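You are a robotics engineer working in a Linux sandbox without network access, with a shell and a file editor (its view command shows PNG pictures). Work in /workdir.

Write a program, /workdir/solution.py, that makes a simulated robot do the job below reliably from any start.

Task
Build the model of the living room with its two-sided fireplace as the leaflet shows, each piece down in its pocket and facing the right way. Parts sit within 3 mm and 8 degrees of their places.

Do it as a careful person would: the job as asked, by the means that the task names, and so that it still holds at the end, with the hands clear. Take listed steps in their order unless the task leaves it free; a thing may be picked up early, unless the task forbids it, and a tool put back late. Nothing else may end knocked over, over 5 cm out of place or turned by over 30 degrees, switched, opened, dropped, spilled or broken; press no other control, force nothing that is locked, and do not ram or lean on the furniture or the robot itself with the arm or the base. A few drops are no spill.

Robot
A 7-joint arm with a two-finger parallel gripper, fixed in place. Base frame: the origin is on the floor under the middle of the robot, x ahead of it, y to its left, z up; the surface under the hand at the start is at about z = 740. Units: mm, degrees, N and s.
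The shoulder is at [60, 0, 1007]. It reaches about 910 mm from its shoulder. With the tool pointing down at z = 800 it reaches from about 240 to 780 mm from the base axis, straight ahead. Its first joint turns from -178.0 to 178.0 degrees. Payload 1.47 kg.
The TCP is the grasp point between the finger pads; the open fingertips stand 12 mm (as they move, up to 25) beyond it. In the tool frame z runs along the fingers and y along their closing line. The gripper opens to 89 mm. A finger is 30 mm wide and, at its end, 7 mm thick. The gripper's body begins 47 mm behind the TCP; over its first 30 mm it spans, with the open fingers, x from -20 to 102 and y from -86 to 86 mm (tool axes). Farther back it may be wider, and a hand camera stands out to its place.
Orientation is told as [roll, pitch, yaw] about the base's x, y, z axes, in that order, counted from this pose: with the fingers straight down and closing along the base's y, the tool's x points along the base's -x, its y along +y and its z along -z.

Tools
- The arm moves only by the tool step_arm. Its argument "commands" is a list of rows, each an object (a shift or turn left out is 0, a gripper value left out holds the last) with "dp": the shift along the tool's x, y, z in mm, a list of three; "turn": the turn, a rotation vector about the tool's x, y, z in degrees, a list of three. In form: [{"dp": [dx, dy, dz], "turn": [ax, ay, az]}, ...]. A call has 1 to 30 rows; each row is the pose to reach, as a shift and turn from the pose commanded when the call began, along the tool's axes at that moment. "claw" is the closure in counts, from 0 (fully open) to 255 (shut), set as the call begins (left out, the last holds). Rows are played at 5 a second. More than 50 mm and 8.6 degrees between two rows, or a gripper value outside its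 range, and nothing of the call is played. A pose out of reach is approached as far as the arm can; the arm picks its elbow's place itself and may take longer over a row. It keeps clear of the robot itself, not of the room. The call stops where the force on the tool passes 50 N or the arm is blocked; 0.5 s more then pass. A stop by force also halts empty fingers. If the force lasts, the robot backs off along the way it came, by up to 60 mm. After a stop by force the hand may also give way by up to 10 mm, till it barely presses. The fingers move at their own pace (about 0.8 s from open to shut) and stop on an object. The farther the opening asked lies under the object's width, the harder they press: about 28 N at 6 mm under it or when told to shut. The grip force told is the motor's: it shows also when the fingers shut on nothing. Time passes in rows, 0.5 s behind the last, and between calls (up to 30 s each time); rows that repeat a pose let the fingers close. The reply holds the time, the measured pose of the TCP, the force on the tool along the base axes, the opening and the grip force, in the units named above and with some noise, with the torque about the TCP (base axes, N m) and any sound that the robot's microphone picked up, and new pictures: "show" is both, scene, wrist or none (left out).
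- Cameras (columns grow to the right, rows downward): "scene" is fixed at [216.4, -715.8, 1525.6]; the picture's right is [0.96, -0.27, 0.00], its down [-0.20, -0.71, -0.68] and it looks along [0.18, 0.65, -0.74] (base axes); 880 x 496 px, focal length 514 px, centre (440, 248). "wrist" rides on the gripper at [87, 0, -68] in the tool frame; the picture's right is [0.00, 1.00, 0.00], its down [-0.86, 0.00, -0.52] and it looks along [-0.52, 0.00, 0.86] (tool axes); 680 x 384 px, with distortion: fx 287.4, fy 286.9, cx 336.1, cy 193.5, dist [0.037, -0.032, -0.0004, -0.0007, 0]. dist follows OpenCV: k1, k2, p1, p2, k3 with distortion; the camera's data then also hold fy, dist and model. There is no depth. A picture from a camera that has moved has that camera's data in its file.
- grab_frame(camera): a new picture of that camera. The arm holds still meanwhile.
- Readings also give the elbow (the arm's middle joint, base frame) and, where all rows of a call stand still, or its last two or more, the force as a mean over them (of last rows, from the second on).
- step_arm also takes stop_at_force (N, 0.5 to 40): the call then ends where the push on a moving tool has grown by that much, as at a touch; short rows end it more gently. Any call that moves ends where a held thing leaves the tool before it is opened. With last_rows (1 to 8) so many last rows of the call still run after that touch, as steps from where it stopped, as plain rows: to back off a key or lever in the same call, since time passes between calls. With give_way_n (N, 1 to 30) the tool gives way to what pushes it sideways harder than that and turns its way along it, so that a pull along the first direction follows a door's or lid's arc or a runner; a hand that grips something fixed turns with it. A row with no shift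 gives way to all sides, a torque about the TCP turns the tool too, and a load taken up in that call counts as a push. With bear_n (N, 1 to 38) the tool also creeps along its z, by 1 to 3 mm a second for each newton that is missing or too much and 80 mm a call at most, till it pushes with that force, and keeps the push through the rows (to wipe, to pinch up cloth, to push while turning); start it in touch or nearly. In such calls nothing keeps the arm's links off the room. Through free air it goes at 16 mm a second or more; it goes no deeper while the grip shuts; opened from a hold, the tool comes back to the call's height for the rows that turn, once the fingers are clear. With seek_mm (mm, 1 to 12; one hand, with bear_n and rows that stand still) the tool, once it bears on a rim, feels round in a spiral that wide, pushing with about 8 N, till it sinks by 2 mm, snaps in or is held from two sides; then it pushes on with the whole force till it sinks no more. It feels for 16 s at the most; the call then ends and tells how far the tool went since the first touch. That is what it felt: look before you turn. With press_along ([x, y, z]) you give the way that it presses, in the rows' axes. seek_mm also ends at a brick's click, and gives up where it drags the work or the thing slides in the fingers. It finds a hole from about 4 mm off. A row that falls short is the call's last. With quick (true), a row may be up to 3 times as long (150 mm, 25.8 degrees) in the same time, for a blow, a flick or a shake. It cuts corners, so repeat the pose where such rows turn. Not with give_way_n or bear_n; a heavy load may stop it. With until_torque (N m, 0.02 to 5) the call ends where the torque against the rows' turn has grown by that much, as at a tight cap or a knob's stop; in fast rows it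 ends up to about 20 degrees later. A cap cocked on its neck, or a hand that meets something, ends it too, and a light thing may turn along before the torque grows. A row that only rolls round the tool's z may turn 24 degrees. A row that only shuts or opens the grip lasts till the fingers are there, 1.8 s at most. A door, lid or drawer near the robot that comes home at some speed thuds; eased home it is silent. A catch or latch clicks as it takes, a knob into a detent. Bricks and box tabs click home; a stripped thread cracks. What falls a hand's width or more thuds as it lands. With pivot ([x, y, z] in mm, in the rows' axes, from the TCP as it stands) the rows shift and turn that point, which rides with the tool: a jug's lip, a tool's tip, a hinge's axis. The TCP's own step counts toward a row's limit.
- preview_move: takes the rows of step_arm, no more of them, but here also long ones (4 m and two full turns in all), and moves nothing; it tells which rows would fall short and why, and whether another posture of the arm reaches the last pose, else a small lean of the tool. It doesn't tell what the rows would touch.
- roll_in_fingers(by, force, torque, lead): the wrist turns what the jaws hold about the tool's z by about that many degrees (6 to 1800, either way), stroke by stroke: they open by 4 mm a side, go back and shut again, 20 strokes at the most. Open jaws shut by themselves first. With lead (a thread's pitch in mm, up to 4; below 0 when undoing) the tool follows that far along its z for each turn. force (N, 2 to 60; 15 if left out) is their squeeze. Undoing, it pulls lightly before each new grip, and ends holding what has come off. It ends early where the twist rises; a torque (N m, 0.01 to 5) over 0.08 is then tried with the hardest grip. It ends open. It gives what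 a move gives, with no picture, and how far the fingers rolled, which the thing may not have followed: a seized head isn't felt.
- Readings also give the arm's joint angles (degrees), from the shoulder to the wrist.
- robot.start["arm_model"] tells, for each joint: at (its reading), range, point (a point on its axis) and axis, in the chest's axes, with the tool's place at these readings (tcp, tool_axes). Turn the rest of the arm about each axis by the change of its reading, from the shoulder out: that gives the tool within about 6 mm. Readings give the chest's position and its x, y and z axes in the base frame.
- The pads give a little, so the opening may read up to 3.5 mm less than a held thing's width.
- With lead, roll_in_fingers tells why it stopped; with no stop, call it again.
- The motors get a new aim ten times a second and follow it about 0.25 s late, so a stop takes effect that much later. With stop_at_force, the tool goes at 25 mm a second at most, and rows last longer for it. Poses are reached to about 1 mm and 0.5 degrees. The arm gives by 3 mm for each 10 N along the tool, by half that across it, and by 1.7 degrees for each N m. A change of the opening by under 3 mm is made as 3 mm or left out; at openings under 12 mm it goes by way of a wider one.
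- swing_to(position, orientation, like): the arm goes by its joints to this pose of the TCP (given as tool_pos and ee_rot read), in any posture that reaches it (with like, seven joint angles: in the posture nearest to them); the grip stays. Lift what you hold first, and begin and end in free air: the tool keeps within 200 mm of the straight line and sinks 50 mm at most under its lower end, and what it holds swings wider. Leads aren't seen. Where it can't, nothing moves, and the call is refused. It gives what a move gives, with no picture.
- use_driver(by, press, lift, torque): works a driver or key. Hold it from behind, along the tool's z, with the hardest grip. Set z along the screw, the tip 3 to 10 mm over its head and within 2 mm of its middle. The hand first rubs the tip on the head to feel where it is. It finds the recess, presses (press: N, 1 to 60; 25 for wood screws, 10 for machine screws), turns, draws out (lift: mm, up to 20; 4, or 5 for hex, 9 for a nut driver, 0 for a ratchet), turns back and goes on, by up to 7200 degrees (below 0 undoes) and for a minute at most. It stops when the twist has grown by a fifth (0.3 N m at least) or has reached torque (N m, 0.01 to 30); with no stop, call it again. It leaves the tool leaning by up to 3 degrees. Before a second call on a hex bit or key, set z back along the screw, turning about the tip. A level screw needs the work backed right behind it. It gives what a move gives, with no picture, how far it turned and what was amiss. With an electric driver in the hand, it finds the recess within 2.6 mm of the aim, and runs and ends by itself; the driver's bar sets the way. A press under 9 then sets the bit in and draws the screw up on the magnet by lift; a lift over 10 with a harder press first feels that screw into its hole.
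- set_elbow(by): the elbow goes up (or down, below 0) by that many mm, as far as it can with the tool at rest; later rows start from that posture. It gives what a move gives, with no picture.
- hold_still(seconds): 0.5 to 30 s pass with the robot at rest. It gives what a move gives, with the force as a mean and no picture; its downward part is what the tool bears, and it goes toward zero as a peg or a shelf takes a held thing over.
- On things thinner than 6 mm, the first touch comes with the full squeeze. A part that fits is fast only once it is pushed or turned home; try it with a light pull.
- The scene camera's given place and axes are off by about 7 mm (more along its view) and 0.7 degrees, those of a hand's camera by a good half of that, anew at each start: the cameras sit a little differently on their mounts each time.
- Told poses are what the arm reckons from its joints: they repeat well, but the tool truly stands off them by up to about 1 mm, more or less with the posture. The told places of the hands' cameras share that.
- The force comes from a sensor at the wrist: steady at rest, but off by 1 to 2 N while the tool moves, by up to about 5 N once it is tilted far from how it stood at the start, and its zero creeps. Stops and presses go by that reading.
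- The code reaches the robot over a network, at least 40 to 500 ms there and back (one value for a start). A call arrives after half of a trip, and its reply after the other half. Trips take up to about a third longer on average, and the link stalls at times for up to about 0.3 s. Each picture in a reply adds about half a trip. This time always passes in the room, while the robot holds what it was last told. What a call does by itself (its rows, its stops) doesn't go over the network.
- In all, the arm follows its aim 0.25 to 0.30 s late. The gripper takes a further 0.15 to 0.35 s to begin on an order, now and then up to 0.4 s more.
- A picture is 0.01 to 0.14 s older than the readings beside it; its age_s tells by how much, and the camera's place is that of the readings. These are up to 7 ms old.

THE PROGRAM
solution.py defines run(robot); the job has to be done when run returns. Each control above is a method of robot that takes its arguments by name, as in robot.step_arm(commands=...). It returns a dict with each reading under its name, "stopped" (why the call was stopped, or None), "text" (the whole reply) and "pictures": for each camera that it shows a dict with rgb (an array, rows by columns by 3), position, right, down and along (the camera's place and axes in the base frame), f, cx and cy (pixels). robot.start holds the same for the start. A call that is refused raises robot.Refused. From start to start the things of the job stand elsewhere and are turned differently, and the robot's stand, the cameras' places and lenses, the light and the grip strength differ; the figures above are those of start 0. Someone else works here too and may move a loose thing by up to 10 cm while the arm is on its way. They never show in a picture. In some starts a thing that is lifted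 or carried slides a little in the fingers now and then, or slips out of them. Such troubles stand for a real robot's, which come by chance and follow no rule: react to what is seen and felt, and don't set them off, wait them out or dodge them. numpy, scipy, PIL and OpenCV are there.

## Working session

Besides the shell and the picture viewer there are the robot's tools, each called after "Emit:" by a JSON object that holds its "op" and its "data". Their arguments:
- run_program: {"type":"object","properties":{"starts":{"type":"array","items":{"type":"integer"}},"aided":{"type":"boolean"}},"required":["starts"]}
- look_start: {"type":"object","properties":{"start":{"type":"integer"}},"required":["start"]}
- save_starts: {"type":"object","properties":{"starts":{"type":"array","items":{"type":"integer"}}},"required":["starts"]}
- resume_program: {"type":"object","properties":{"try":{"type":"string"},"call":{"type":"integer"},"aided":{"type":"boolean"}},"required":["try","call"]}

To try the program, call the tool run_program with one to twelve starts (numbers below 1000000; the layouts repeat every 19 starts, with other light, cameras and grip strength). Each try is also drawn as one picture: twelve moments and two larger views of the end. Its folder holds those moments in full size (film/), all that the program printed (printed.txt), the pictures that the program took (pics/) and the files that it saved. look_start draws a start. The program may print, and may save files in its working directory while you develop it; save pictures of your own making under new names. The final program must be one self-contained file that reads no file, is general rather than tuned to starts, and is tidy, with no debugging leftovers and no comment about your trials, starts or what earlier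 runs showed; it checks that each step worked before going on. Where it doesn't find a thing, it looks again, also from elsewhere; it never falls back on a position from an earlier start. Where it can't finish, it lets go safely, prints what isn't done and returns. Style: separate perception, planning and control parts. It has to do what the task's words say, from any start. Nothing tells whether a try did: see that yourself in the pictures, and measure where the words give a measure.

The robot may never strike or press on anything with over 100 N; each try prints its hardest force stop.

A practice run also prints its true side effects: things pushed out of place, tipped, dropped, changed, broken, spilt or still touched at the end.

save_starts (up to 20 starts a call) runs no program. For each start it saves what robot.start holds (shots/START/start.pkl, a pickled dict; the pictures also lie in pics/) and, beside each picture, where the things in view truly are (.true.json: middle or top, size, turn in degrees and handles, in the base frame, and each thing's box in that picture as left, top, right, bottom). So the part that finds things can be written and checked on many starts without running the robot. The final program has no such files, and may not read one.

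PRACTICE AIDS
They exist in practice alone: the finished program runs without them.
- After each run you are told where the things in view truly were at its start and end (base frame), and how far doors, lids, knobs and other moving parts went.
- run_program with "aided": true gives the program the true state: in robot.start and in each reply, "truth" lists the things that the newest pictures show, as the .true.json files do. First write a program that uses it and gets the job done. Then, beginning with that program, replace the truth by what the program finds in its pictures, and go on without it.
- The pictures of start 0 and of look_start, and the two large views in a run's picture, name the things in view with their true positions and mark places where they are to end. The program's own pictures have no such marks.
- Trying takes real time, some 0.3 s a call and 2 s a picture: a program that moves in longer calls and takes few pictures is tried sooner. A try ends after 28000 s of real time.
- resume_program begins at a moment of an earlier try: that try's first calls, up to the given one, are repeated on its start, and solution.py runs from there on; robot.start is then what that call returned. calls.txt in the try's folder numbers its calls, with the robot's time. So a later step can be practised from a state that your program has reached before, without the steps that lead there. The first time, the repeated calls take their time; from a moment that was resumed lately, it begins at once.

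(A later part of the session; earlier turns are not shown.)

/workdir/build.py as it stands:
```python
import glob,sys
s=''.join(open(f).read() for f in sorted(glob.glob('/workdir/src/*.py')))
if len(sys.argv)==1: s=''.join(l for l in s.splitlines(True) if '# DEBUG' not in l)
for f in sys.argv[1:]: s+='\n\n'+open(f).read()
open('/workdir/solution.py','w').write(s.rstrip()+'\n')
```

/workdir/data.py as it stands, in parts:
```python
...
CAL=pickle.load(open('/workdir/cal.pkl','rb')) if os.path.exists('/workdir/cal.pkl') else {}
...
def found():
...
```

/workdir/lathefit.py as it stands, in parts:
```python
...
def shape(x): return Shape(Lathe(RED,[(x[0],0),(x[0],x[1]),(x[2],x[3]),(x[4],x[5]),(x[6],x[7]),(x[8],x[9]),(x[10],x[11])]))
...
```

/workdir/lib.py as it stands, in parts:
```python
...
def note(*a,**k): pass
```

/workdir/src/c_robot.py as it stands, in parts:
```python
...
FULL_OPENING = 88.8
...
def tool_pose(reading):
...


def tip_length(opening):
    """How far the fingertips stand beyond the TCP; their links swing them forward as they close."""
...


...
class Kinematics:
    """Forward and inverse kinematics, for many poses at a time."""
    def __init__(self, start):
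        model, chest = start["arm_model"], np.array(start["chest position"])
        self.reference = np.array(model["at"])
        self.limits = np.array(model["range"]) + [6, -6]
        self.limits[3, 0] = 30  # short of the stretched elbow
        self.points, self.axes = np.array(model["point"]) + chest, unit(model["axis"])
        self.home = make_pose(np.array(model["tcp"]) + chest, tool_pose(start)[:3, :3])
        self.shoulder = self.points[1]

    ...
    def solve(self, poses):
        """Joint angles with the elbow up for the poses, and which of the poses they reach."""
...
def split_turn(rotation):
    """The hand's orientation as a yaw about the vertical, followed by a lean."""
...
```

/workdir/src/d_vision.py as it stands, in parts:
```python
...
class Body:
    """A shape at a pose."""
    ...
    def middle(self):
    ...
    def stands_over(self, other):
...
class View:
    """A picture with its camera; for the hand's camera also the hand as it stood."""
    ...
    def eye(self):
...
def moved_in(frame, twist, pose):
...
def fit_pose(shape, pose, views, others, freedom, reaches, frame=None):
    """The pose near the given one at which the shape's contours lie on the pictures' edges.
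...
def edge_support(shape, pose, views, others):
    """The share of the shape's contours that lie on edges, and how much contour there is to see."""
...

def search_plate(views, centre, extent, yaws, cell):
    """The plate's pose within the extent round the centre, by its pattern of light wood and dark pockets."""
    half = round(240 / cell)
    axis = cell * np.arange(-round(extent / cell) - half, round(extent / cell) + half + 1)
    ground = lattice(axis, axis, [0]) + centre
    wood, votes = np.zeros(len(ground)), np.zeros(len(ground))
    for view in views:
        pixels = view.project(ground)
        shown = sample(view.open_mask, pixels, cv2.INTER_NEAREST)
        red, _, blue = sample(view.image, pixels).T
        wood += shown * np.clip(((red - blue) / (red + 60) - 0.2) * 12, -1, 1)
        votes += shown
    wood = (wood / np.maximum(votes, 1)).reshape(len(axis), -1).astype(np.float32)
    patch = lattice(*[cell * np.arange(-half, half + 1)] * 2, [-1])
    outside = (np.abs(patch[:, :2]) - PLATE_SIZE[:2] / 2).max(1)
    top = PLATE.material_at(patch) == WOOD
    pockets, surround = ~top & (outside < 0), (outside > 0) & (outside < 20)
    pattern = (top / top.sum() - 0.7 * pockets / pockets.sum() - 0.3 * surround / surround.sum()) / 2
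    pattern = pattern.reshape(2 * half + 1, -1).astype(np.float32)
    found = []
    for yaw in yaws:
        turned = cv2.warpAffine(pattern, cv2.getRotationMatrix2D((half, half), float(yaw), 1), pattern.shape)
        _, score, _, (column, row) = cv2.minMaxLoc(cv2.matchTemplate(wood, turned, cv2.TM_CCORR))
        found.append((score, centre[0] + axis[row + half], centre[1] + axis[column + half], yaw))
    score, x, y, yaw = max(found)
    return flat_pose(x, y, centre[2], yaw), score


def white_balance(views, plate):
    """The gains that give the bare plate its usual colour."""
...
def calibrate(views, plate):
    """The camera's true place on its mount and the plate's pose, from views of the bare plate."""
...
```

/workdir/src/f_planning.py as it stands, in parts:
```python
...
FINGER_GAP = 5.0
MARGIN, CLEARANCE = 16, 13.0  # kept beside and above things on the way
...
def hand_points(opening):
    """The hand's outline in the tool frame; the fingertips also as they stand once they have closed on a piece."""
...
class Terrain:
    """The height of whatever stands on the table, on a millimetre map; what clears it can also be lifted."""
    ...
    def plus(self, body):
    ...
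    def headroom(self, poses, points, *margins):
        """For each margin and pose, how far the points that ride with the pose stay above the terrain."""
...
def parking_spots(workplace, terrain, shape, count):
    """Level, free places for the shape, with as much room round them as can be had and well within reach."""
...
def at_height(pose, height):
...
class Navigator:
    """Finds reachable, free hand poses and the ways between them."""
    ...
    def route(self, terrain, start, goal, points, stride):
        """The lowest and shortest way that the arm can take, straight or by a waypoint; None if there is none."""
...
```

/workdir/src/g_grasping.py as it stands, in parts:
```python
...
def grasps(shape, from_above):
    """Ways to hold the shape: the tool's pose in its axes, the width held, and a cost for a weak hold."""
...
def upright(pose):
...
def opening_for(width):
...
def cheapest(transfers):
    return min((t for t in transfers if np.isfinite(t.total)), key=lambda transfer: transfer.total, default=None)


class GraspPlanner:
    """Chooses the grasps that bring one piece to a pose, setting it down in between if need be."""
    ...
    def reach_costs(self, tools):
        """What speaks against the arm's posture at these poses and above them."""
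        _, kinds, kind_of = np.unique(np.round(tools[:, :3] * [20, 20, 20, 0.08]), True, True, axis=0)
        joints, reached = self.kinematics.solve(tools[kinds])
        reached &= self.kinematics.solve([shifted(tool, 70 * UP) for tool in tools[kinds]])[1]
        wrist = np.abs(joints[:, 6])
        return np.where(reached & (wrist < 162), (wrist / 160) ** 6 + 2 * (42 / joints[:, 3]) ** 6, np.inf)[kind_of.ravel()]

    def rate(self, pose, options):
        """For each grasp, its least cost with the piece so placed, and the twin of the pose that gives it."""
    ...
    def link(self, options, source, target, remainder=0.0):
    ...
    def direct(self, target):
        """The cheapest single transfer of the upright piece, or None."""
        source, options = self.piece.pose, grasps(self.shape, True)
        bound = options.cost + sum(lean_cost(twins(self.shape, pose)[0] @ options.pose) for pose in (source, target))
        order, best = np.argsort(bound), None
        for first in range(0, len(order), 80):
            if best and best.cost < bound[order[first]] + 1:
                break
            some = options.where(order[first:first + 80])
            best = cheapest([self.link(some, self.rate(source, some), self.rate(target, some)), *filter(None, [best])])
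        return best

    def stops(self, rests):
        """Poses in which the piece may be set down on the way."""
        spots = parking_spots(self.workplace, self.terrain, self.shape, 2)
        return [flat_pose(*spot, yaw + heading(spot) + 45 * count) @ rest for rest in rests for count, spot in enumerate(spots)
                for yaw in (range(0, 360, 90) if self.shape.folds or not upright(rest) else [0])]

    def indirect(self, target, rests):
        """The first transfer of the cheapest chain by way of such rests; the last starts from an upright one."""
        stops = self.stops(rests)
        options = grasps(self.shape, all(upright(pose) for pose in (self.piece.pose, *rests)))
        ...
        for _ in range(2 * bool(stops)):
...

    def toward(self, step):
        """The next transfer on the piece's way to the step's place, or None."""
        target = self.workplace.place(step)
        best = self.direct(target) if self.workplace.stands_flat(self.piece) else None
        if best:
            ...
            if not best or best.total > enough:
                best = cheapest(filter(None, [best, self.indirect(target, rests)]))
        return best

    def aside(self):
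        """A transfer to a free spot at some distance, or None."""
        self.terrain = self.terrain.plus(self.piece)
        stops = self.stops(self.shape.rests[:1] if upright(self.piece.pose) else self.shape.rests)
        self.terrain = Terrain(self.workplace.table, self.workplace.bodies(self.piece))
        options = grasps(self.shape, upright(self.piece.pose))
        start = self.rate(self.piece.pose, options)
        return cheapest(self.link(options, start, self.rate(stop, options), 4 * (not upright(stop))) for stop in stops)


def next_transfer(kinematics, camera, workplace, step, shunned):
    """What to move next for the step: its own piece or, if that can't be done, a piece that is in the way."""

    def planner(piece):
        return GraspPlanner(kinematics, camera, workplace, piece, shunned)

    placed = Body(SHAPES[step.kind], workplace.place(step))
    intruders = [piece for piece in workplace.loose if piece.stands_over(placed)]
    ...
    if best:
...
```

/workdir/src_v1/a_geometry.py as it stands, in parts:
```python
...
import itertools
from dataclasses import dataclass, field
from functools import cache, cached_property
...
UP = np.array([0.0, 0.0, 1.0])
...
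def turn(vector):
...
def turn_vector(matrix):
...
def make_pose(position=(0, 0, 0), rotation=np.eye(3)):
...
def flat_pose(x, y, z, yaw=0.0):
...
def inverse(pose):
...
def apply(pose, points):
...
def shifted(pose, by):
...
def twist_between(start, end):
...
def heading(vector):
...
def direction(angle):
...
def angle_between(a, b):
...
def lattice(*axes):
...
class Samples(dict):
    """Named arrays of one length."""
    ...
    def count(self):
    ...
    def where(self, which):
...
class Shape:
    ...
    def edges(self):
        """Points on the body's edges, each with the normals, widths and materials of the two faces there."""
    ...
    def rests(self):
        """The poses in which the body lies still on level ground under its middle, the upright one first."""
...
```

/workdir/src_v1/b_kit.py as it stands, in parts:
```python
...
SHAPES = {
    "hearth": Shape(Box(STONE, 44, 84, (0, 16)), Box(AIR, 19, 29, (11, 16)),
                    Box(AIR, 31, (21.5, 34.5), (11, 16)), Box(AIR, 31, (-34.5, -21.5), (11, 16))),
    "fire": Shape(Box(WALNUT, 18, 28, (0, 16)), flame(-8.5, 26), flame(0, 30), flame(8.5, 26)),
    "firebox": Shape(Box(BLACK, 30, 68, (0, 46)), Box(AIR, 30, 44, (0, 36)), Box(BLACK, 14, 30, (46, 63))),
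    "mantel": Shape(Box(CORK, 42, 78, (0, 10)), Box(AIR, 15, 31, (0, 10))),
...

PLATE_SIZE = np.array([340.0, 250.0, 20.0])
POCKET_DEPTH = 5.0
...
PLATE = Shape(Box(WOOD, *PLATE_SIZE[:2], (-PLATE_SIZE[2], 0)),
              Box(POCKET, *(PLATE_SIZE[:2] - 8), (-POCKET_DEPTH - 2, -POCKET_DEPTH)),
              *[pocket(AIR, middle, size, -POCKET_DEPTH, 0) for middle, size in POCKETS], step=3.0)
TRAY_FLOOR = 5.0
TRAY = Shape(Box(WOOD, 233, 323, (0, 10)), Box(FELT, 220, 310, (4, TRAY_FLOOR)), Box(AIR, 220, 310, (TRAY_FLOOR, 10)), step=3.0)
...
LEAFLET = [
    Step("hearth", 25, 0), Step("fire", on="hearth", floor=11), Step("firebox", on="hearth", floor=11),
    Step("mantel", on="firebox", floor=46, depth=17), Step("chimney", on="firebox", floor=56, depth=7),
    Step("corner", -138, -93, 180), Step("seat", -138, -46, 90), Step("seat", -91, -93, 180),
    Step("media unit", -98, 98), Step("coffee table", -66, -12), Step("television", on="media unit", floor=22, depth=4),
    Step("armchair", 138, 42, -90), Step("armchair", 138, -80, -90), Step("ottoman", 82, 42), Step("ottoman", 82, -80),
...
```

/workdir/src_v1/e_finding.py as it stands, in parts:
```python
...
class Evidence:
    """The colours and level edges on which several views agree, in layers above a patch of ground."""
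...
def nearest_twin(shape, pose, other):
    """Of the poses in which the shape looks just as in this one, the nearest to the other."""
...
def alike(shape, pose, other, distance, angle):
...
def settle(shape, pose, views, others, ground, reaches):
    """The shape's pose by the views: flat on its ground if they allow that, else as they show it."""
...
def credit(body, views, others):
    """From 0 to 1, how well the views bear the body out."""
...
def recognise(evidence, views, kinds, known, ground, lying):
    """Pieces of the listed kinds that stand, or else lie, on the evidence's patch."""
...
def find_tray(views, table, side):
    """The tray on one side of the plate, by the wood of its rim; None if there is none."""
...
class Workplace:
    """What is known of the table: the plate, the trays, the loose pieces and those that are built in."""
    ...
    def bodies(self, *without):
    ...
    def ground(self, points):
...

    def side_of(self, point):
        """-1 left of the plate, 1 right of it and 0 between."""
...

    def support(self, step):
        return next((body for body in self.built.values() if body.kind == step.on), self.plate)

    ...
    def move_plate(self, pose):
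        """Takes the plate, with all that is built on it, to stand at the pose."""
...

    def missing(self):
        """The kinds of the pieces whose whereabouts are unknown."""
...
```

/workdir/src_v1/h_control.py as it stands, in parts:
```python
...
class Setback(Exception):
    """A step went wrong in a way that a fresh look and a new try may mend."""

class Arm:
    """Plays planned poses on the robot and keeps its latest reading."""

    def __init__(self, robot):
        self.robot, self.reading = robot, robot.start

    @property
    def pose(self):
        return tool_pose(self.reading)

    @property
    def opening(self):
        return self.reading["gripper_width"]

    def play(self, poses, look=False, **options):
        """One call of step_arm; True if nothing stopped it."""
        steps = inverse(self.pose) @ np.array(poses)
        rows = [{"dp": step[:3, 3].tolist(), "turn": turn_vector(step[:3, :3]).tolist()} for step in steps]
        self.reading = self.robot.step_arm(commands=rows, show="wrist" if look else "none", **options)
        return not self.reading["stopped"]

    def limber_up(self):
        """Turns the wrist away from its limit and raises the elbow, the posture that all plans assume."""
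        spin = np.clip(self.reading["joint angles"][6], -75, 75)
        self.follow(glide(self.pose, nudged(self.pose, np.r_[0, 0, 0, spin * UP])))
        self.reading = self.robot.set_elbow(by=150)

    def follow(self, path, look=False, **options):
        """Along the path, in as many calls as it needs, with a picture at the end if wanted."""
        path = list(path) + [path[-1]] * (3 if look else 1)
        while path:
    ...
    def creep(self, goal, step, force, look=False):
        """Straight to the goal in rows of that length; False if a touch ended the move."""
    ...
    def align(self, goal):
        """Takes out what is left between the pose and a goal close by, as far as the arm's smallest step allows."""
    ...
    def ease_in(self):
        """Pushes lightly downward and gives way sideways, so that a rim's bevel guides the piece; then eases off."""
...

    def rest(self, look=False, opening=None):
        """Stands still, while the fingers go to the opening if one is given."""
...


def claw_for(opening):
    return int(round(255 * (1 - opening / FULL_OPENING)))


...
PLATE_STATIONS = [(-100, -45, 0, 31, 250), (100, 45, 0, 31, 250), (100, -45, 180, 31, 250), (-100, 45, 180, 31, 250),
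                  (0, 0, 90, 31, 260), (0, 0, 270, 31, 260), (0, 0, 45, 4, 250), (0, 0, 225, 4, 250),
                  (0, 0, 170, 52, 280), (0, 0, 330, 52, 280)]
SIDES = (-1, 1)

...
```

```bash
cd /workdir && cat > ed.py <<'E'
def sub(f,a,b,n=1):
    f='/workdir/src/'+f;s=open(f).read();assert s.count(a)>=1,(f,a);open(f,'w').write(s.replace(a,b,n))
def between(f,a,b,new):
    f='/workdir/src/'+f;s=open(f).read();i=s.index(a);j=s.index(b,i) if b else len(s);open(f,'w').write(s[:i]+new+s[j:])
E
python3 - <<'E'
from ed import *
G='g_grasping.py'
sub(G,'''    def stops(self, rests):
        """Poses in which the piece may be set down on the way."""
        spots = parking_spots(self.workplace, self.terrain, self.shape, 2)
''','''    def stops(self, rests, terrain):
        """Poses in which the piece may be set down on the way."""
        spots = parking_spots(self.workplace, terrain, self.shape, 2)
''')
sub(G,"stops = self.stops(rests)","stops = self.stops(rests, self.terrain)")
sub(G,"if self.workplace.stands_flat(self.piece) else None","if upright(self.piece.pose) else None")
between(G,"    def aside(self):","def next_transfer",'''    def aside(self):
        """A transfer to a free spot at some distance, or None."""
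        standing = upright(self.piece.pose)
        stops = self.stops(self.shape.rests[:1 if standing else None], self.terrain.plus(self.piece))
        options = grasps(self.shape, standing)
        start = self.rate(self.piece.pose, options)
        return cheapest(self.link(options, start, self.rate(stop, options), 4 * (not upright(stop))) for stop in stops)

    def put_by(self, grasp, width):
        """A free pose for the piece that is already so held, or None."""
        options = Samples(pose=grasp[None], width=np.array([width]), cost=np.zeros(1))
        rated = [self.rate(stop, options) for stop in self.stops(self.shape.rests[:1], self.terrain)]
        transfer = cheapest(self.link(options, stop, stop) for stop in rated)
        return transfer and transfer.target


''')
between(G,"def next_transfer",None,'''def next_transfer(planner, workplace, step):
    """What to move next for the step: its own piece or, if that can't be done, a piece that is in the way."""
    placed = Body(SHAPES[step.kind], workplace.place(step))
    intruders = sorted((piece for piece in workplace.loose if piece.stands_over(placed)), key=lambda piece: -piece.middle[2])
    candidates = [piece for piece in workplace.loose if piece.kind == step.kind and set(intruders) <= {piece}]
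    best = cheapest(planner(piece).toward(step) for piece in candidates)
    if best or not (candidates or intruders):
        return best
    crowded = np.array([body.middle for body in (placed, *candidates)])
    distances = {piece: np.linalg.norm(crowded - piece.middle, axis=1).min() for piece in workplace.loose if piece not in candidates}
    neighbours = [piece for piece in sorted(distances, key=distances.get) if distances[piece] < 130]
    return next(filter(None, (planner(piece).aside() for piece in intruders + neighbours)), None)
''')
sub(G,"if np.isfinite(t.total))","if t and np.isfinite(t.total))")
sub(G,"*filter(None, [best])])","best])")
sub(G,"cheapest(filter(None, [best, self.indirect(target, rests)]))","cheapest([best, self.indirect(target, rests)])")
E_='e_finding.py'
between(E_,"    def side_of(","    def support(","")
sub(E_,'''    def missing(self):''','''    def shows_gone(self, piece, views):
        """Whether the views show clearly that the piece is not where it is taken to be."""
        others = self.bodies(piece)
        seen = Body(piece.shape, fit_pose(piece.shape, piece.pose, views, others, [1, 1, 0.5, 0.5, 0.5, 1], (4, 3, 2)))
        amount = edge_support(seen.shape, seen.pose, views, others)[1]
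        note("gone", kind=piece.kind, amount=amount, credit=credit(seen, views, others), support=edge_support(seen.shape, seen.pose, views, others)[0], at=piece.middle)  # DEBUG
        return amount > 20 and credit(seen, views, others) < 0.1

    def shows_unseated(self, step, views):
        """Whether the views show clearly that a built piece is not down in its place."""
        piece = self.built[step]
        others, points = self.bodies(piece), piece.shape.edges.point
        seen = fit_pose(piece.shape, piece.pose, views, others, [2, 2, 2, 2, 2, 3], (6, 4, 3, 2, 2))
        support, amount = edge_support(piece.shape, seen, views, others)
        place = nearest_twin(piece.shape, self.place(step), seen)
        raised = (apply(seen, points) - apply(place, points))[:, 2].max()
        note("seated", kind=piece.kind, amount=amount, support=support, raised=raised, off=twist_between(place, seen), views=len(views))  # DEBUG
        return amount > 40 and (support < 0.25 or raised > 2.8 or not alike(piece.shape, seen, place, 3, 7))

    def unbuild(self, step):
        """Counts the step's piece, and all that stands on it, as loose again."""
        piece = self.built[step]
        for later in LEAFLET[LEAFLET.index(step):]:
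            if later in self.built and self.built[later].stands_over(piece):
                self.loose.append(self.built.pop(later))

    def review_plate(self, views):
        pose, pieces = self.plate.pose, self.pieces()
        options = [pose]
        if edge_support(PLATE, pose, views, pieces)[0] < 0.5:
            options.append(search_plate(views, pose[:3, 3], 120, heading(pose[:3, 0]) + np.arange(-30, 31), 2.5)[0])
        options = [fit_pose(PLATE, option, views, pieces, [3, 3, 0.05, 0.01, 0.01, 1], (5, 4, 3, 2, 2)) for option in options]
        self.move_plate(max(options, key=lambda option: edge_support(PLATE, option, views, pieces)[0]))

    def review(self, views, frame):
        """Refits what stands round the frame's origin, and forgets the pieces that have gone from there."""

        def near(body):
            return np.abs(apply(inverse(frame), body.middle)[:2]).max() < 175

        if near(self.plate):
            self.review_plate(views)
        for step in LEAFLET:
            if step in self.built and near(self.built[step]) and self.shows_unseated(step, views):
                self.unbuild(step)
        for piece in list(filter(near, self.loose)):
            piece.pose = settle(piece.shape, piece.pose, views, self.bodies(piece), self.ground, (3, 2, 2))
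            note("review", kind=piece.kind, credit=credit(piece, views, self.bodies(piece)))  # DEBUG
            if credit(piece, views, self.bodies(piece)) < 0.35:
                self.loose.remove(piece)

    def missing(self):''')
sub('d_vision.py','''def search_plate(''','''def fit_held(shape, pose, view, others):
    """The held shape's pose near the given one, or one to which it has slid or tipped between the pads."""
    frame = make_pose(apply(pose, shape.middle), view.tool[:3, :3])
    kept = fit_pose(shape, pose, [view], others, [0.5, 0.8, 0.2, 0.4, 0.5, 1], (5, 4, 3, 2, 2), frame)
    starts = [moved_in(frame, np.array([x, 0, z, 0, tip, 0]), pose) for x, z, tip in lattice([-5, 0, 5], [0, 6], [-10, 0, 10])]
    slid = [fit_pose(shape, start, [view], others, [4, 0.8, 4, 0.5, 8, 1], (10, 7, 5, 3, 2, 2), frame) for start in starts]
    supports = [edge_support(shape, option, [view], others)[0] for option in (kept, *slid)]
    note("held", kept=supports[0], slid=max(supports[1:]), by=twist_between(inverse(frame) @ pose, inverse(frame) @ slid[np.argmax(supports[1:])]))  # DEBUG
    supports[0] += 0.1
    return (kept, *slid)[np.argmax(supports)]


def search_plate(''')
H='h_control.py'
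between(H,'class Arm:','    def limber_up','''class Arm:
    """Plays planned poses on the robot and keeps its latest reading."""

    def __init__(self, robot):
        self.robot, self.reading = robot, robot.start
        self.shut, self.load = False, 0.0  # whether the fingers press, and the width of the piece that they hold

    @property
    def pose(self):
        return tool_pose(self.reading)

    @property
    def opening(self):
        return self.reading["gripper_width"]

    def play(self, poses, look=False, **options):
        """One call of step_arm; True if nothing stopped it."""
        steps = inverse(self.pose) @ np.array(poses)
        rows = [{"dp": step[:3, 3].tolist(), "turn": turn_vector(step[:3, :3]).tolist()} for step in steps]
        try:
            self.reading = self.robot.step_arm(commands=rows, show="wrist" if look else "none", **options)
        except self.robot.Refused as refusal:
            raise Setback(f"a move was refused ({refusal})") from refusal
        stopped = self.reading["stopped"] or ""
        if self.load and (self.opening < self.load - 3 or "left the tool" in stopped):
            self.load = 0.0
            raise Setback("the piece slipped in the fingers or out of them")
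        return not stopped

''')
between(H,'    def rest(self','def claw_for','''    def rest(self, look=False):
        self.play([self.pose], look)

    def grip(self):
        self.shut = True
        self.play([self.pose] * 4, claw=255)

    def open(self, opening):
        self.shut, self.load = False, 0.0
        self.play([self.pose] * 4, claw=claw_for(opening))

    def let_go(self, floor):
        """Lowers whatever the fingers still hold till it rests, opens them a little, and rises."""
        self.load = 0.0
        self.play([self.pose] * 3)
        if self.shut and self.opening > 2:
            self.creep(at_height(self.pose, floor + tip_length(self.opening)), 2, 2.5)
            self.open(opening_for(self.opening))
        self.shut = False
        self.creep(shifted(self.pose, 60 * UP), 5, 8)


''')
between(H,'SIDES = (-1, 1)',None,'''TRAY_PLACES = {-1: (-345, -10), 1: (345, -10)}
PLATE_PLACE = (0, -10)
TALLEST_LOOSE = max(shape.high[2] for shape in SHAPES.values()) + TRAY_FLOOR


def stations_round(x, y, turned, distance):
    return [(x, y, bearing + turned, 31, distance) for bearing in range(0, 360, 60)] + [(x, y, turned, 3, distance + 10)]


class Scout:
    """Moves the camera round and keeps the knowledge of the workplace up to date."""

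    def __init__(self, arm):
        self.arm, self.mount, self.gain = arm, np.eye(4), 1.0
        self.workplace = self.navigator = None
        self.kinematics = Kinematics(arm.reading)
        self.camera = inverse(arm.pose) @ self.view().pose
        self.bearings = itertools.count(0, 25)

    def view(self):
        return View(self.arm.reading, mount=self.mount, gain=self.gain)

    def terrain(self, *without):
        return Terrain(self.workplace.table, self.workplace.bodies(*without))

    def fly(self, goal, opening):
        """Takes the empty hand to the goal, if it can over all that may stand about unseen, and takes a picture."""
        terrain, points = self.terrain(), hand_points(max(opening, opening_for(self.arm.opening - 2 * FINGER_GAP)))
        for option in (terrain.raised(self.workplace.table[2, 3] + TALLEST_LOOSE), terrain):
            if path := self.navigator.route(option, self.arm.pose, goal, points, 32):
                return self.arm.follow(path, look=True, claw=claw_for(opening))
        return False

    def visit(self, stations):
        """Readings with pictures from those of the stations that the arm can get to."""
        terrain = self.terrain().raised(self.workplace.table[2, 3] + TALLEST_LOOSE)
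        tour = self.navigator.tour(terrain, self.camera, self.workplace.table, stations, self.arm.pose)
        return [self.arm.reading for pose in tour if self.fly(pose, FULL_OPENING)]

    def lay_out(self, plate):
        table = flat_pose(*plate[:2, 3], plate[2, 3] - PLATE_SIZE[2], heading(plate[:3, 0]))
        self.workplace = Workplace(table, Body(PLATE, plate, "plate"))
        self.navigator = Navigator(self.kinematics, table)

    def find_plate(self):
        """Finds the plate from afar, then measures it, and with it the camera's mount and colours, from close by."""
        views = [View(self.arm.reading, "scene"), self.view()]
        centre = np.array([450, 0, TABLE_HEIGHT + PLATE_SIZE[2]])
        self.arm.limber_up()
        for _ in range(3):
            plate, _ = search_plate(views, centre, 520, np.arange(0, 360, 4), 5)
            plate, _ = search_plate(views, plate[:3, 3], 30, heading(plate[:3, 0]) + np.arange(-4, 4, 0.5), 2.5)
            self.lay_out(plate)
            readings = self.visit(PLATE_STATIONS)
            if calibration := calibrate([View(reading) for reading in readings], plate):
                self.mount, plate = calibration
                self.gain = white_balance([View(reading, mount=self.mount) for reading in readings], plate)
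                self.camera = self.camera @ self.mount
                note("cal", mount=self.mount, gain=self.gain, plate=plate)  # DEBUG
                return self.lay_out(plate)
            views += [View(reading) for reading in readings]
        raise Setback("the plate was not found")

    def views_of(self, place, distance=320):
        """Views from all round a place on the table, each time from new bearings."""
        readings = self.visit(stations_round(*place, next(self.bearings), distance))
        if len(readings) < 3:
            raise Setback("the camera could not be brought round the place")
        return [View(reading, mount=self.mount, gain=self.gain) for reading in readings]

    def take_stock(self, seen):
        """Brings the workplace up to date by the views of some places."""
        workplace, patches = self.workplace, []
        for place, views in seen.items():
            frame = workplace.table @ flat_pose(*place, 0)
            workplace.review(views, frame)
            patches.append((Evidence(views, frame, (200, 205), workplace.ground), views))
            note("stock", place=place, loose=[(b.kind, b.pose) for b in workplace.loose], built=[(b.kind, b.pose) for b in workplace.built.values()], trays=[b.pose for b in workplace.trays], plate=workplace.plate.pose, table=workplace.table, tools=[v.tool for v in views], missing=workplace.missing())  # DEBUG
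        for lying, (evidence, views) in itertools.product((False, True), patches):
            new = recognise(evidence, views, workplace.missing(), workplace.bodies(), workplace.ground, lying)
            workplace.loose += new
            note("found", lying=lying, new=[(b.kind, b.pose, b.score) for b in new], missing=workplace.missing())  # DEBUG

    def survey(self):
        """Finds the trays and the pieces in and beside them, and looks over the plate if some are still missing."""
        workplace = self.workplace
        seen = {place: self.views_of(place) for place in TRAY_PLACES.values()}
        workplace.trays = [tray for side, place in TRAY_PLACES.items() if (tray := find_tray(seen[place], workplace.table, side))]
        self.take_stock(seen)
        if workplace.missing():
            self.inspect(PLATE_PLACE)

    def inspect(self, place):
        self.take_stock({place: self.views_of(place, 280)})

    def look_about(self):
        """Looks round where the hand is, and farther if that leaves a piece missing."""
        self.inspect(tuple(np.clip(apply(inverse(self.workplace.table), self.arm.pose[:3, 3])[:2], [-420, -110], [420, 50])))
        if self.workplace.missing():
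            self.survey()


# ======================================================================================
# Control: taking a piece and putting it down
# ======================================================================================

# Where, beside the place as it is seen, the piece is offered to it in turn.
OFFERS = [0 * UP] * 2 + [1.7 * direction(angle) for angle in (0, 180, 60, 240, 120, 300)]


class Handler:
    """Carries out one transfer, checking by sight and touch as it goes."""

    def __init__(self, scout, planner, transfer):
        self.scout, self.arm, self.workplace = scout, scout.arm, scout.workplace
        self.planner, self.transfer, self.piece = planner, transfer, transfer.piece
        self.opening, self.grip = opening_for(transfer.width), inverse(transfer.grasp)
        self.terrain = planner.terrain

    @property
    def others(self):
        return self.workplace.bodies(self.piece)

    @property
    def load_points(self):
        return np.vstack([hand_points(self.opening), Body(self.piece.shape, self.grip).points])

    @staticmethod
    def above(terrain, tool, points, least):
        """The pose over the given one at which the points clear the terrain round them."""
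        return shifted(tool, UP * max(least, CLEARANCE + 1 - terrain.headroom(tool[None], points, MARGIN)[0, 0]))

    def sight_piece(self, views):
        """Refits the piece where it stands, and gives the pose from which to grip it."""
        piece = self.piece
        before = piece.pose  # DEBUG
        piece.pose = fit_pose(piece.shape, piece.pose, views, self.others, [2, 2, 0.3, 0.1, 0.1, 2], (6, 4, 3, 2, 2))
        note("sight", kind=piece.kind, pose=piece.pose, moved=twist_between(before, piece.pose), credit=credit(piece, views[-1:], self.others))  # DEBUG
        if credit(piece, views[:1], self.others) < 0.22:
            raise Setback("the piece is not where it was")
        return nearest_twin(piece.shape, piece.pose, self.transfer.source) @ self.transfer.grasp

    def take(self, check_neighbours):
        piece = self.piece
        hover = self.above(self.terrain.plus(piece), self.transfer.source @ self.transfer.grasp, hand_points(self.opening), 60)
        if not self.scout.fly(hover, self.opening):
            raise Setback("the way to the piece is not free")
        views = [self.scout.view()]
        tool = self.sight_piece(views)
        if check_neighbours and any(self.workplace.shows_gone(other, views) for other in self.workplace.loose if other is not piece):
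            raise Setback("another piece has been moved")
        self.arm.align(at_height(tool, hover[2, 3]))
        if not self.arm.creep(shifted(tool, 4 * UP), 5, 4, look=True):
            raise Setback("the fingers met something")
        tool = self.sight_piece(views + [self.scout.view()])
        if not self.arm.creep(tool, 1, 3):
            note("floor")  # DEBUG
            self.arm.follow([shifted(self.arm.pose, UP)])
        self.grip = inverse(self.arm.pose) @ nearest_twin(piece.shape, piece.pose, self.transfer.source)
        self.arm.grip()
        note("closed", width=self.arm.opening, want=self.transfer.width, grip=self.grip, plan=inverse(self.transfer.grasp))  # DEBUG
        if not -4.5 < self.arm.opening - self.transfer.width < 2.5:
            raise Setback("the fingers did not close on the piece")
        self.arm.load = self.arm.opening
        if not self.arm.creep(shifted(self.arm.pose, 12 * UP), 3, 8, look=True):
            raise Setback("the piece is caught")
        self.sight_grip()

    def sight_grip(self):
        """Refits the piece in the fingers."""
        piece, view = self.piece, self.scout.view()
        before = self.grip  # DEBUG
        piece.pose = fit_held(piece.shape, view.tool @ self.grip, view, self.others)
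        self.grip = inverse(view.tool) @ piece.pose
        note("grip", kind=piece.kind, grip=self.grip, moved=twist_between(before, self.grip), support=edge_support(piece.shape, piece.pose, [view], self.others), width=self.arm.opening)  # DEBUG

    def carry(self, target, least):
        """Brings the piece, low and slowly, to stand over the target, and gives the height of the tool there."""
        hover = self.above(self.terrain, target @ inverse(self.grip), self.load_points, least)
        path = self.scout.navigator.route(self.terrain, self.arm.pose, hover, self.load_points, 20)
        if not path or not self.arm.follow(path, look=True):
            raise Setback("the way with the piece is not free")
        return hover[2, 3]

    def tool_for(self, target):
        """The tool's pose that puts the piece, as it is held now, at the target."""
        tool = nearest_twin(self.piece.shape, target, self.piece.pose) @ inverse(self.grip)
        if self.terrain.headroom(tool[None], hand_points(self.opening), 0)[0, 0] < 0:
            raise Setback("there is no room for the hand as it holds the piece now")
        return tool

    def sight_place(self, step):
        """Refits the piece, the plate and what is to bear the piece, and gives the tool's pose for the place."""
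        workplace, view = self.workplace, self.scout.view()
        self.sight_grip()
        plate, support = workplace.plate, workplace.support(step)
        before = workplace.place(step)  # DEBUG
        frame = make_pose(workplace.place(step)[:3, 3])
        pose = fit_pose(PLATE, plate.pose, [view], workplace.pieces(), [1, 1, 0.5, 0.1, 0.1, 0.5], (5, 3, 2, 2), frame)
        note("plate", support=edge_support(PLATE, pose, [view], workplace.pieces()))  # DEBUG
        if edge_support(PLATE, pose, [view], workplace.pieces())[0] < 0.35:
            raise Setback("the plate is not where it was")
        workplace.move_plate(pose)
        if support is not plate:
            freedom = [0.4, 0.4, 0.05, 0.02, 0.02, 0.7]
            support.pose = fit_pose(support.shape, support.pose, [view], workplace.bodies(support), freedom, (3, 2, 2))
        note("place", plate=plate.pose, place=workplace.place(step), moved=twist_between(before, workplace.place(step)), support=edge_support(support.shape, support.pose, [view], workplace.bodies(support)))  # DEBUG
        return self.tool_for(workplace.place(step))

    def sinks_in(self, step, tool, offset):
        """Lowers the piece from just over the rim; True if it went all the way down."""
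        self.arm.align(shifted(tool, offset + (step.depth + 2.5) * UP))
        err = twist_between(tool, self.arm.pose)  # DEBUG
        self.arm.creep(shifted(tool, offset - 2.5 * UP), 0.8, 2.5)
        first = self.arm.pose[2, 3] - tool[2, 3]  # DEBUG
        if self.arm.pose[2, 3] - tool[2, 3] > 1.2:
            self.arm.ease_in()
        note("insert", kind=step.kind, first=first, left=self.arm.pose[2, 3] - tool[2, 3], err=err, force=self.arm.reading["force"])  # DEBUG
        return self.arm.pose[2, 3] - tool[2, 3] < min(step.depth - 2.6, 2.4)

    def insert(self, step):
        workplace = self.workplace
        height = self.carry(self.transfer.target, step.depth + 20)
        tool = self.sight_place(step)
        self.arm.align(at_height(tool, height))
        for offset in OFFERS:
            if not self.arm.creep(shifted(tool, (step.depth + 3) * UP), 4, 4, look=True):
                self.arm.follow([shifted(self.arm.pose, 4 * UP)], look=True)
            tool = self.sight_place(step)
            if self.sinks_in(step, tool, offset):
                break
            self.arm.follow([at_height(self.arm.pose, tool[2, 3] + step.depth + 3)])
        else:
            raise Setback("the piece does not go in")
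        self.release(workplace.place(step))
        workplace.loose.remove(self.piece)
        workplace.built[step] = self.piece
        if workplace.shows_unseated(step, [self.scout.view()]):
            raise Setback("the piece does not seem to sit in its place")

    def set_down(self, target):
        height = self.carry(target, 25)
        self.sight_grip()
        tool = self.tool_for(target)
        self.arm.align(at_height(tool, height))
        self.arm.creep(shifted(tool, 4 * UP), 4, 3)
        self.arm.creep(shifted(tool, -6 * UP), 0.8, 2)
        self.release(target)
        piece = self.piece
        piece.pose = fit_pose(piece.shape, piece.pose, [self.scout.view()], self.others, [2, 2, 0.1, 0.1, 0.1, 3], (6, 4, 3, 2, 2))
        if credit(piece, [self.scout.view()], self.others) < 0.22:
            raise Setback("the piece did not stay as it was put")

    def release(self, target):
        """Opens the fingers, lifts the hand clear and takes a picture."""
        self.piece.pose = nearest_twin(self.piece.shape, target, self.piece.pose)
        self.arm.open(self.opening)
        clear = self.above(self.terrain.plus(self.piece), self.arm.pose, hand_points(self.opening), 45)
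        if not self.arm.creep(clear, 5, 6, look=True):
            raise Setback("the fingers met something as they rose")

    def retreat(self):
        """Gets rid of the piece as gently as can be, and leaves it to be found anew."""
        if self.arm.load:
            with suppress(Setback):
                self.arm.creep(shifted(self.arm.pose, 12 * UP), 3, 8)
                spot = self.planner.put_by(inverse(self.grip), self.transfer.width)
                self.set_down(self.transfer.source if spot is None else spot)
        if self.piece in self.workplace.loose:
            self.workplace.loose.remove(self.piece)
        self.arm.let_go(self.workplace.ground(self.arm.pose[:3, 3]))

    def carry_out(self, check_neighbours):
        try:
            self.take(check_neighbours)
            if self.transfer.step:
                self.insert(self.transfer.step)
            else:
                self.set_down(self.transfer.target)
        except Setback:
            self.retreat()
            raise


# ======================================================================================
# Control: the job
# ======================================================================================

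TRIES_PER_STEP = 14


class Builder:
    """Works through the leaflet, and looks afresh whenever something goes wrong."""

    def __init__(self, robot):
        self.scout = Scout(Arm(robot))
        self.shunned = []  # poses of the tool that have not led to a good grip
        self.just_looked = False

    def planner(self, piece):
        return GraspPlanner(self.scout.kinematics, self.scout.camera, self.scout.workplace, piece, self.shunned)

    def open_steps(self):
        workplace = self.scout.workplace
        return [step for step in LEAFLET if not workplace or step not in workplace.built]

    def advance(self, step):
        transfer = next_transfer(self.planner, self.scout.workplace, step)
        if not transfer:
            note("setback", why="no transfer " + step.kind)  # DEBUG
            return self.scout.survey()
        note("plan", kind=transfer.piece.kind, cost=transfer.cost, total=transfer.total, final=bool(transfer.step), width=transfer.width, lean=angle_between((transfer.source @ transfer.grasp)[:3, 2], -UP), grasp=transfer.grasp, source=transfer.source, target=transfer.target)  # DEBUG
        try:
            Handler(self.scout, self.planner(transfer.piece), transfer).carry_out(check_neighbours=not self.just_looked)
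            self.just_looked = False
        except Setback as setback:
            print(f"{transfer.piece.kind}: {setback}; looking again")
            note("setback", why=transfer.piece.kind + ": " + str(setback))  # DEBUG
            self.shunned.append(transfer.source @ transfer.grasp)
            self.scout.look_about()
            self.just_looked = True

    def build(self):
        self.scout.find_plate()
        self.scout.survey()
        tries = Counter()
        while steps := self.open_steps():
            tries[steps[0]] += 1
            if tries[steps[0]] > TRIES_PER_STEP:
                raise Setback(f"the {steps[0].kind} could not be brought to its place")
            self.advance(steps[0])
            if not self.open_steps():
                self.scout.inspect(PLATE_PLACE)


def run(robot):
    builder = Builder(robot)
    try:
        builder.build()
        print("The model is built.")
    except Setback as setback:
        print(f"Stopped: {setback}. Not in place: {', '.join(step.kind for step in builder.open_steps()) or 'nothing known'}.")
''')
sub('a_geometry.py','from dataclasses','from collections import Counter\nfrom contextlib import suppress\nfrom dataclasses')
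sub('b_kit.py','PLATE_SIZE = ','TABLE_HEIGHT = 740.0  # roughly; the pictures tell it exactly\nPLATE_SIZE = ')
E
cat > plan_test.py <<'E'
from data import *
import geo,sys
R=found()
def world(i):
    st=geo.start(i);kin=Kinematics(st);v=View(st);cam=inverse(v.tool)@v.told
    m,p=CAL[i];table=flat_pose(*p[:2,3],p[2,3]-20,heading(p[:3,0]))
    return kin,cam,Workplace(table,Body(PLATE,p,'plate'),[Body(TRAY,q,'tray') for q in R[i][1]],[Body(SHAPES[k],q,k) for k,q in R[i][0]])
if __name__=='__main__':
  for i in map(int,sys.argv[1:]):
    kin,cam,W=world(i);N=Navigator(kin,W.table)
    t=time.time();out=[];hs=[]
    for step in LEAFLET:
        for hop in range(6):
            tr=next_transfer(lambda b:GraspPlanner(kin,cam,W,b,[]),W,step)
            if not tr: out.append(step.kind+' NONE');break
            b=tr.piece;tool=tr.source@tr.grasp
            T=Terrain(W.table,W.bodies(b));pts=np.vstack([hand_points(opening_for(tr.width)),Body(b.shape,inverse(tr.grasp)).points])
            path=N.route(T,shifted(tool,12*UP),Handler.above(T,tr.target@tr.grasp,pts,25),pts,20)
            hs.append(int(max((q@inverse(tr.grasp))[2,3] for q in path)-740) if path else 'NOROUTE')
            if tr.total>8.5 or hop or not tr.step: out.append(f"{b.kind}:{tr.total:.1f}/{tr.cost:.1f} w{tr.width:.0f} lean{angle_between(tool[:3,2],-UP):.0f} J4 {kin.solve([tool])[0][0,3]:.0f}")
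            b.pose=tr.target
            if tr.step: W.loose.remove(b);W.built[step]=b;break
    print(i,round(time.time()-t),'; '.join(out),hs,flush=True)
E
export OMP_NUM_THREADS=1 OPENBLAS_NUM_THREADS=1; (python3 plan_test.py 1 2 3 4 > o1 2>&1 &) ; python3 plan_test.py 6 7 17 9 > o2 2>&1; sleep 20; cat o1 o2
```

```text
1 15 fire:12.1/12.1 w18 lean15 J4 73 [41, 50, 68, 102, 106, 59, 71, 70, 64, 70, 93, 46, 70, 84, 91, 54, 74, 79, 79, 70]
2 9  [40, 51, 66, 103, 107, 59, 71, 71, 41, 54, 115, 95, 42, 84, 80, 56, 75, 40, 80, 70]
3 51 television:12.9/8.2 w64 lean46 J4 53; television:1.7/1.7 w7 lean0 J4 134; vase:29.2/6.2 w29 lean7 J4 57; vase:20.0/12.2 w20 lean53 J4 152; vase:4.8/4.8 w20 lean0 J4 122 [39, 50, 68, 102, 106, 59, 70, 70, 68, 69, 'NOROUTE', 61, 39, 69, 83, 79, 39, 80, 94, 74, 39, 79, 70]
4 10  [40, 62, 69, 103, 107, 59, 71, 71, 70, 70, 62, 40, 70, 84, 70, 40, 75, 40, 80, 72]
6 14  [39, 58, 69, 102, 106, 58, 70, 70, 39, 53, 83, 94, 58, 83, 79, 39, 74, 79, 39, 69]
7 9  [39, 52, 65, 102, 106, 59, 71, 71, 41, 54, 79, 46, 70, 84, 79, 53, 74, 39, 79, 70]
17 36 vase:31.1/7.5 w20 lean7 J4 49; vase:20.7/12.9 w20 lean23 J4 105; vase:4.8/4.8 w20 lean0 J4 133 [39, 50, 65, 102, 106, 59, 70, 70, 41, 53, 61, 40, 69, 84, 69, 55, 107, 29, 75, 40, 80, 94]
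9 11  [40, 62, 69, 103, 107, 59, 71, 71, 41, 54, 80, 58, 70, 84, 70, 55, 75, 40, 80, 95]
```

```bash
cd /workdir && cat > t.py <<'E'
from plan_test import *
kin,cam,W=world(3);N=Navigator(kin,W.table)
for step in LEAFLET:
    tr=next_transfer(lambda b:GraspPlanner(kin,cam,W,b,[]),W,step);b=tr.piece
    if step.kind=='television': break
    b.pose=tr.target;W.loose.remove(b);W.built[step]=b
tool=tr.source@tr.grasp
T=Terrain(W.table,W.bodies(b));pts=np.vstack([hand_points(opening_for(tr.width)),Body(b.shape,inverse(tr.grasp)).points])
goal=Handler.above(T,tr.target@tr.grasp,pts,25)
print(apply(inverse(W.table),tool[:3,3]),apply(inverse(W.table),goal[:3,3]),split_turn(tool[:3,:3]),split_turn(goal[:3,:3]),kin.solve([tool,goal]))
n=[0]
def reaches(path):
    j,r=kin.solve(path);n[0]+=1
    if n[0]==1: print(np.c_[j,r,np.array(path)[:,2,3]].round()[::2])
    return False
N.reaches=reaches
N.route(T,shifted(tool,12*UP),goal,pts,20)
E
python3 t.py
```

```text
[442.27  95.33  44.64] [ 130.94 -174.21   69.31] (np.float64(159.89213660799683), array([ -9.89, -44.58,   0.  ])) (np.float64(-159.14563013258774), array([ 16.02, -42.05,   0.  ])) (array([[ 14.  ,  69.69,   0.  ,  53.25, -53.23,  23.51,  77.62],
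       [ 26.8 ,  16.47,   0.  , 164.21,   5.91, -45.67,   0.03]]), array([ True,  True]))
[[  14.   66.    0.   56.  -51.   25.   75.    1.  815.]
 [  15.   57.    0.   71.  -60.   20.   83.    1.  815.]
 [  15.   50.    0.   81.  -68.   16.   89.    1.  815.]
 [  16.   44.    0.   90.  -77.   14.   96.    1.  816.]
 [  17.   38.    0.   98.  -83.   12.  101.    1.  827.]
 [  19.   33.    0.  105.  -92.   11.  108.    1.  827.]
 [  20.   29.    0.  111. -102.   10.  116.    1.  827.]
 [  21.   26.    0.  116. -118.   10.  130.    1.  817.]
 [  35.   25.    0.  138.   34.  -29.  -11.    1.  817.]
 [  32.   21.    0.  148.   22.  -33.   -5.    1.  817.]
 [  30.   17.    0.  157.   13.  -38.   -1.    1.  817.]
 [  27.   14.    0.  165.    6.  -44.   -0.    1.  816.]]
```

```bash
cd /workdir && python3 - <<'E'
from ed import *
sub('c_robot.py','''        self.points, self.axes''','''        self.limits[4:6] = [(-120, 120), (8, 170)]  # short of the straight wrist, where it would have to flip
        self.points, self.axes''')
sub('g_grasping.py','''        wrist = np.abs(joints[:, 6])
        return np.where(reached & (wrist < 162), (wrist / 160) ** 6 + 2 * (42 / joints[:, 3]) ** 6, np.inf)[kind_of.ravel()]''','''        elbow, _, wrist, roll = np.abs(joints[:, 3:]).T
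        return np.where(reached & (roll < 162), 2 * (42 / elbow) ** 6 + (15 / wrist) ** 2 + (roll / 160) ** 6, np.inf)[kind_of.ravel()]''')
E
export OMP_NUM_THREADS=1 OPENBLAS_NUM_THREADS=1; (python3 plan_test.py 3 5 8 10 11 13  > o1 2>&1 &) ; python3 plan_test.py 17 14 15 16 18 0 > o2 2>&1; sleep 25; cat o1 o2
cat > dev/log.py <<'E'
import pickle, traceback
LOG, CALLS = [], []
def note(what, **kw): LOG.append(dict(what=what, call=len(CALLS), **kw))
class Proxy:
    def __init__(self, robot):
        self._r = robot; self.start = robot.start; self.Refused = robot.Refused
    def __getattr__(self, name):
        f = getattr(self._r, name)
        def g(**kw):
            r = f(**kw)
            s = dict(r); s['pictures'] = {c: {k: v for k, v in p.items() if k != 'rgb'} for c, p in (r.get('pictures') or {}).items()}
            CALLS.append((name, kw, s)); return r
        return g
_run = run
def run(robot):
    try: _run(Proxy(robot))
    except Exception: print(len(CALLS), ' '.join(l.strip() for l in traceback.format_exc().splitlines() if 'File' in l or l[0]!=' ')[-260:], CALLS[-1][2]['stopped'])
    finally: pickle.dump((LOG, CALLS, robot.start), open('log.pkl', 'wb'))
E
python3 build.py dev/log.py
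```

```text
3 60 chimney:8.5/8.5 w64 lean30 J4 41; television:13.9/9.0 w64 lean46 J4 53; television:1.9/1.9 w7 lean0 J4 92; vase:30.3/6.3 w29 lean7 J4 57; vase:21.0/12.9 w20 lean53 J4 118; vase:5.0/5.0 w20 lean0 J4 96 [39, 50, 68, 102, 106, 59, 70, 70, 68, 69, 105, 61, 39, 69, 83, 69, 39, 71, 24, 74, 39, 79, 70]
5 12  [39, 50, 74, 102, 106, 59, 70, 70, 57, 53, 93, 94, 39, 93, 69, 79, 74, 79, 80, 70]
8 11  [40, 51, 66, 103, 107, 59, 71, 71, 41, 54, 80, 95, 92, 84, 70, 80, 75, 40, 80, 71]
10 11  [53, 50, 65, 102, 106, 59, 70, 71, 41, 53, 61, 41, 70, 90, 79, 54, 74, 39, 79, 70]
11 13 hearth:9.7/9.7 w44 lean0 J4 120; mantel:9.4/9.4 w42 lean0 J4 135 [57, 50, 65, 102, 106, 59, 70, 70, 56, 69, 62, 46, 69, 83, 69, 55, 74, 80, 79, 70]
13 11  [40, 51, 66, 103, 107, 69, 71, 71, 41, 54, 80, 95, 47, 84, 70, 40, 75, 40, 80, 72]
17 45 vase:31.9/7.8 w20 lean7 J4 49; vase:21.1/12.9 w20 lean53 J4 112; vase:5.1/5.1 w20 lean0 J4 133 [39, 50, 65, 102, 106, 59, 70, 70, 41, 53, 61, 40, 69, 84, 69, 55, 104, 29, 75, 40, 80, 70]
14 11  [40, 59, 69, 103, 107, 42, 71, 71, 45, 54, 85, 46, 70, 84, 70, 55, 75, 40, 80, 95]
15 11  [46, 58, 67, 101, 105, 58, 69, 69, 68, 68, 60, 93, 39, 82, 79, 54, 73, 38, 79, 69]
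16 11  [40, 51, 69, 103, 107, 59, 71, 70, 68, 70, 62, 95, 46, 84, 69, 67, 74, 40, 79, 70]
18 13  [40, 51, 66, 103, 107, 59, 71, 71, 54, 54, 92, 47, 70, 84, 70, 40, 75, 40, 80, 70]
0 12  [40, 51, 66, 103, 107, 59, 70, 70, 40, 54, 93, 95, 39, 84, 68, 87, 75, 80, 79, 70]
```

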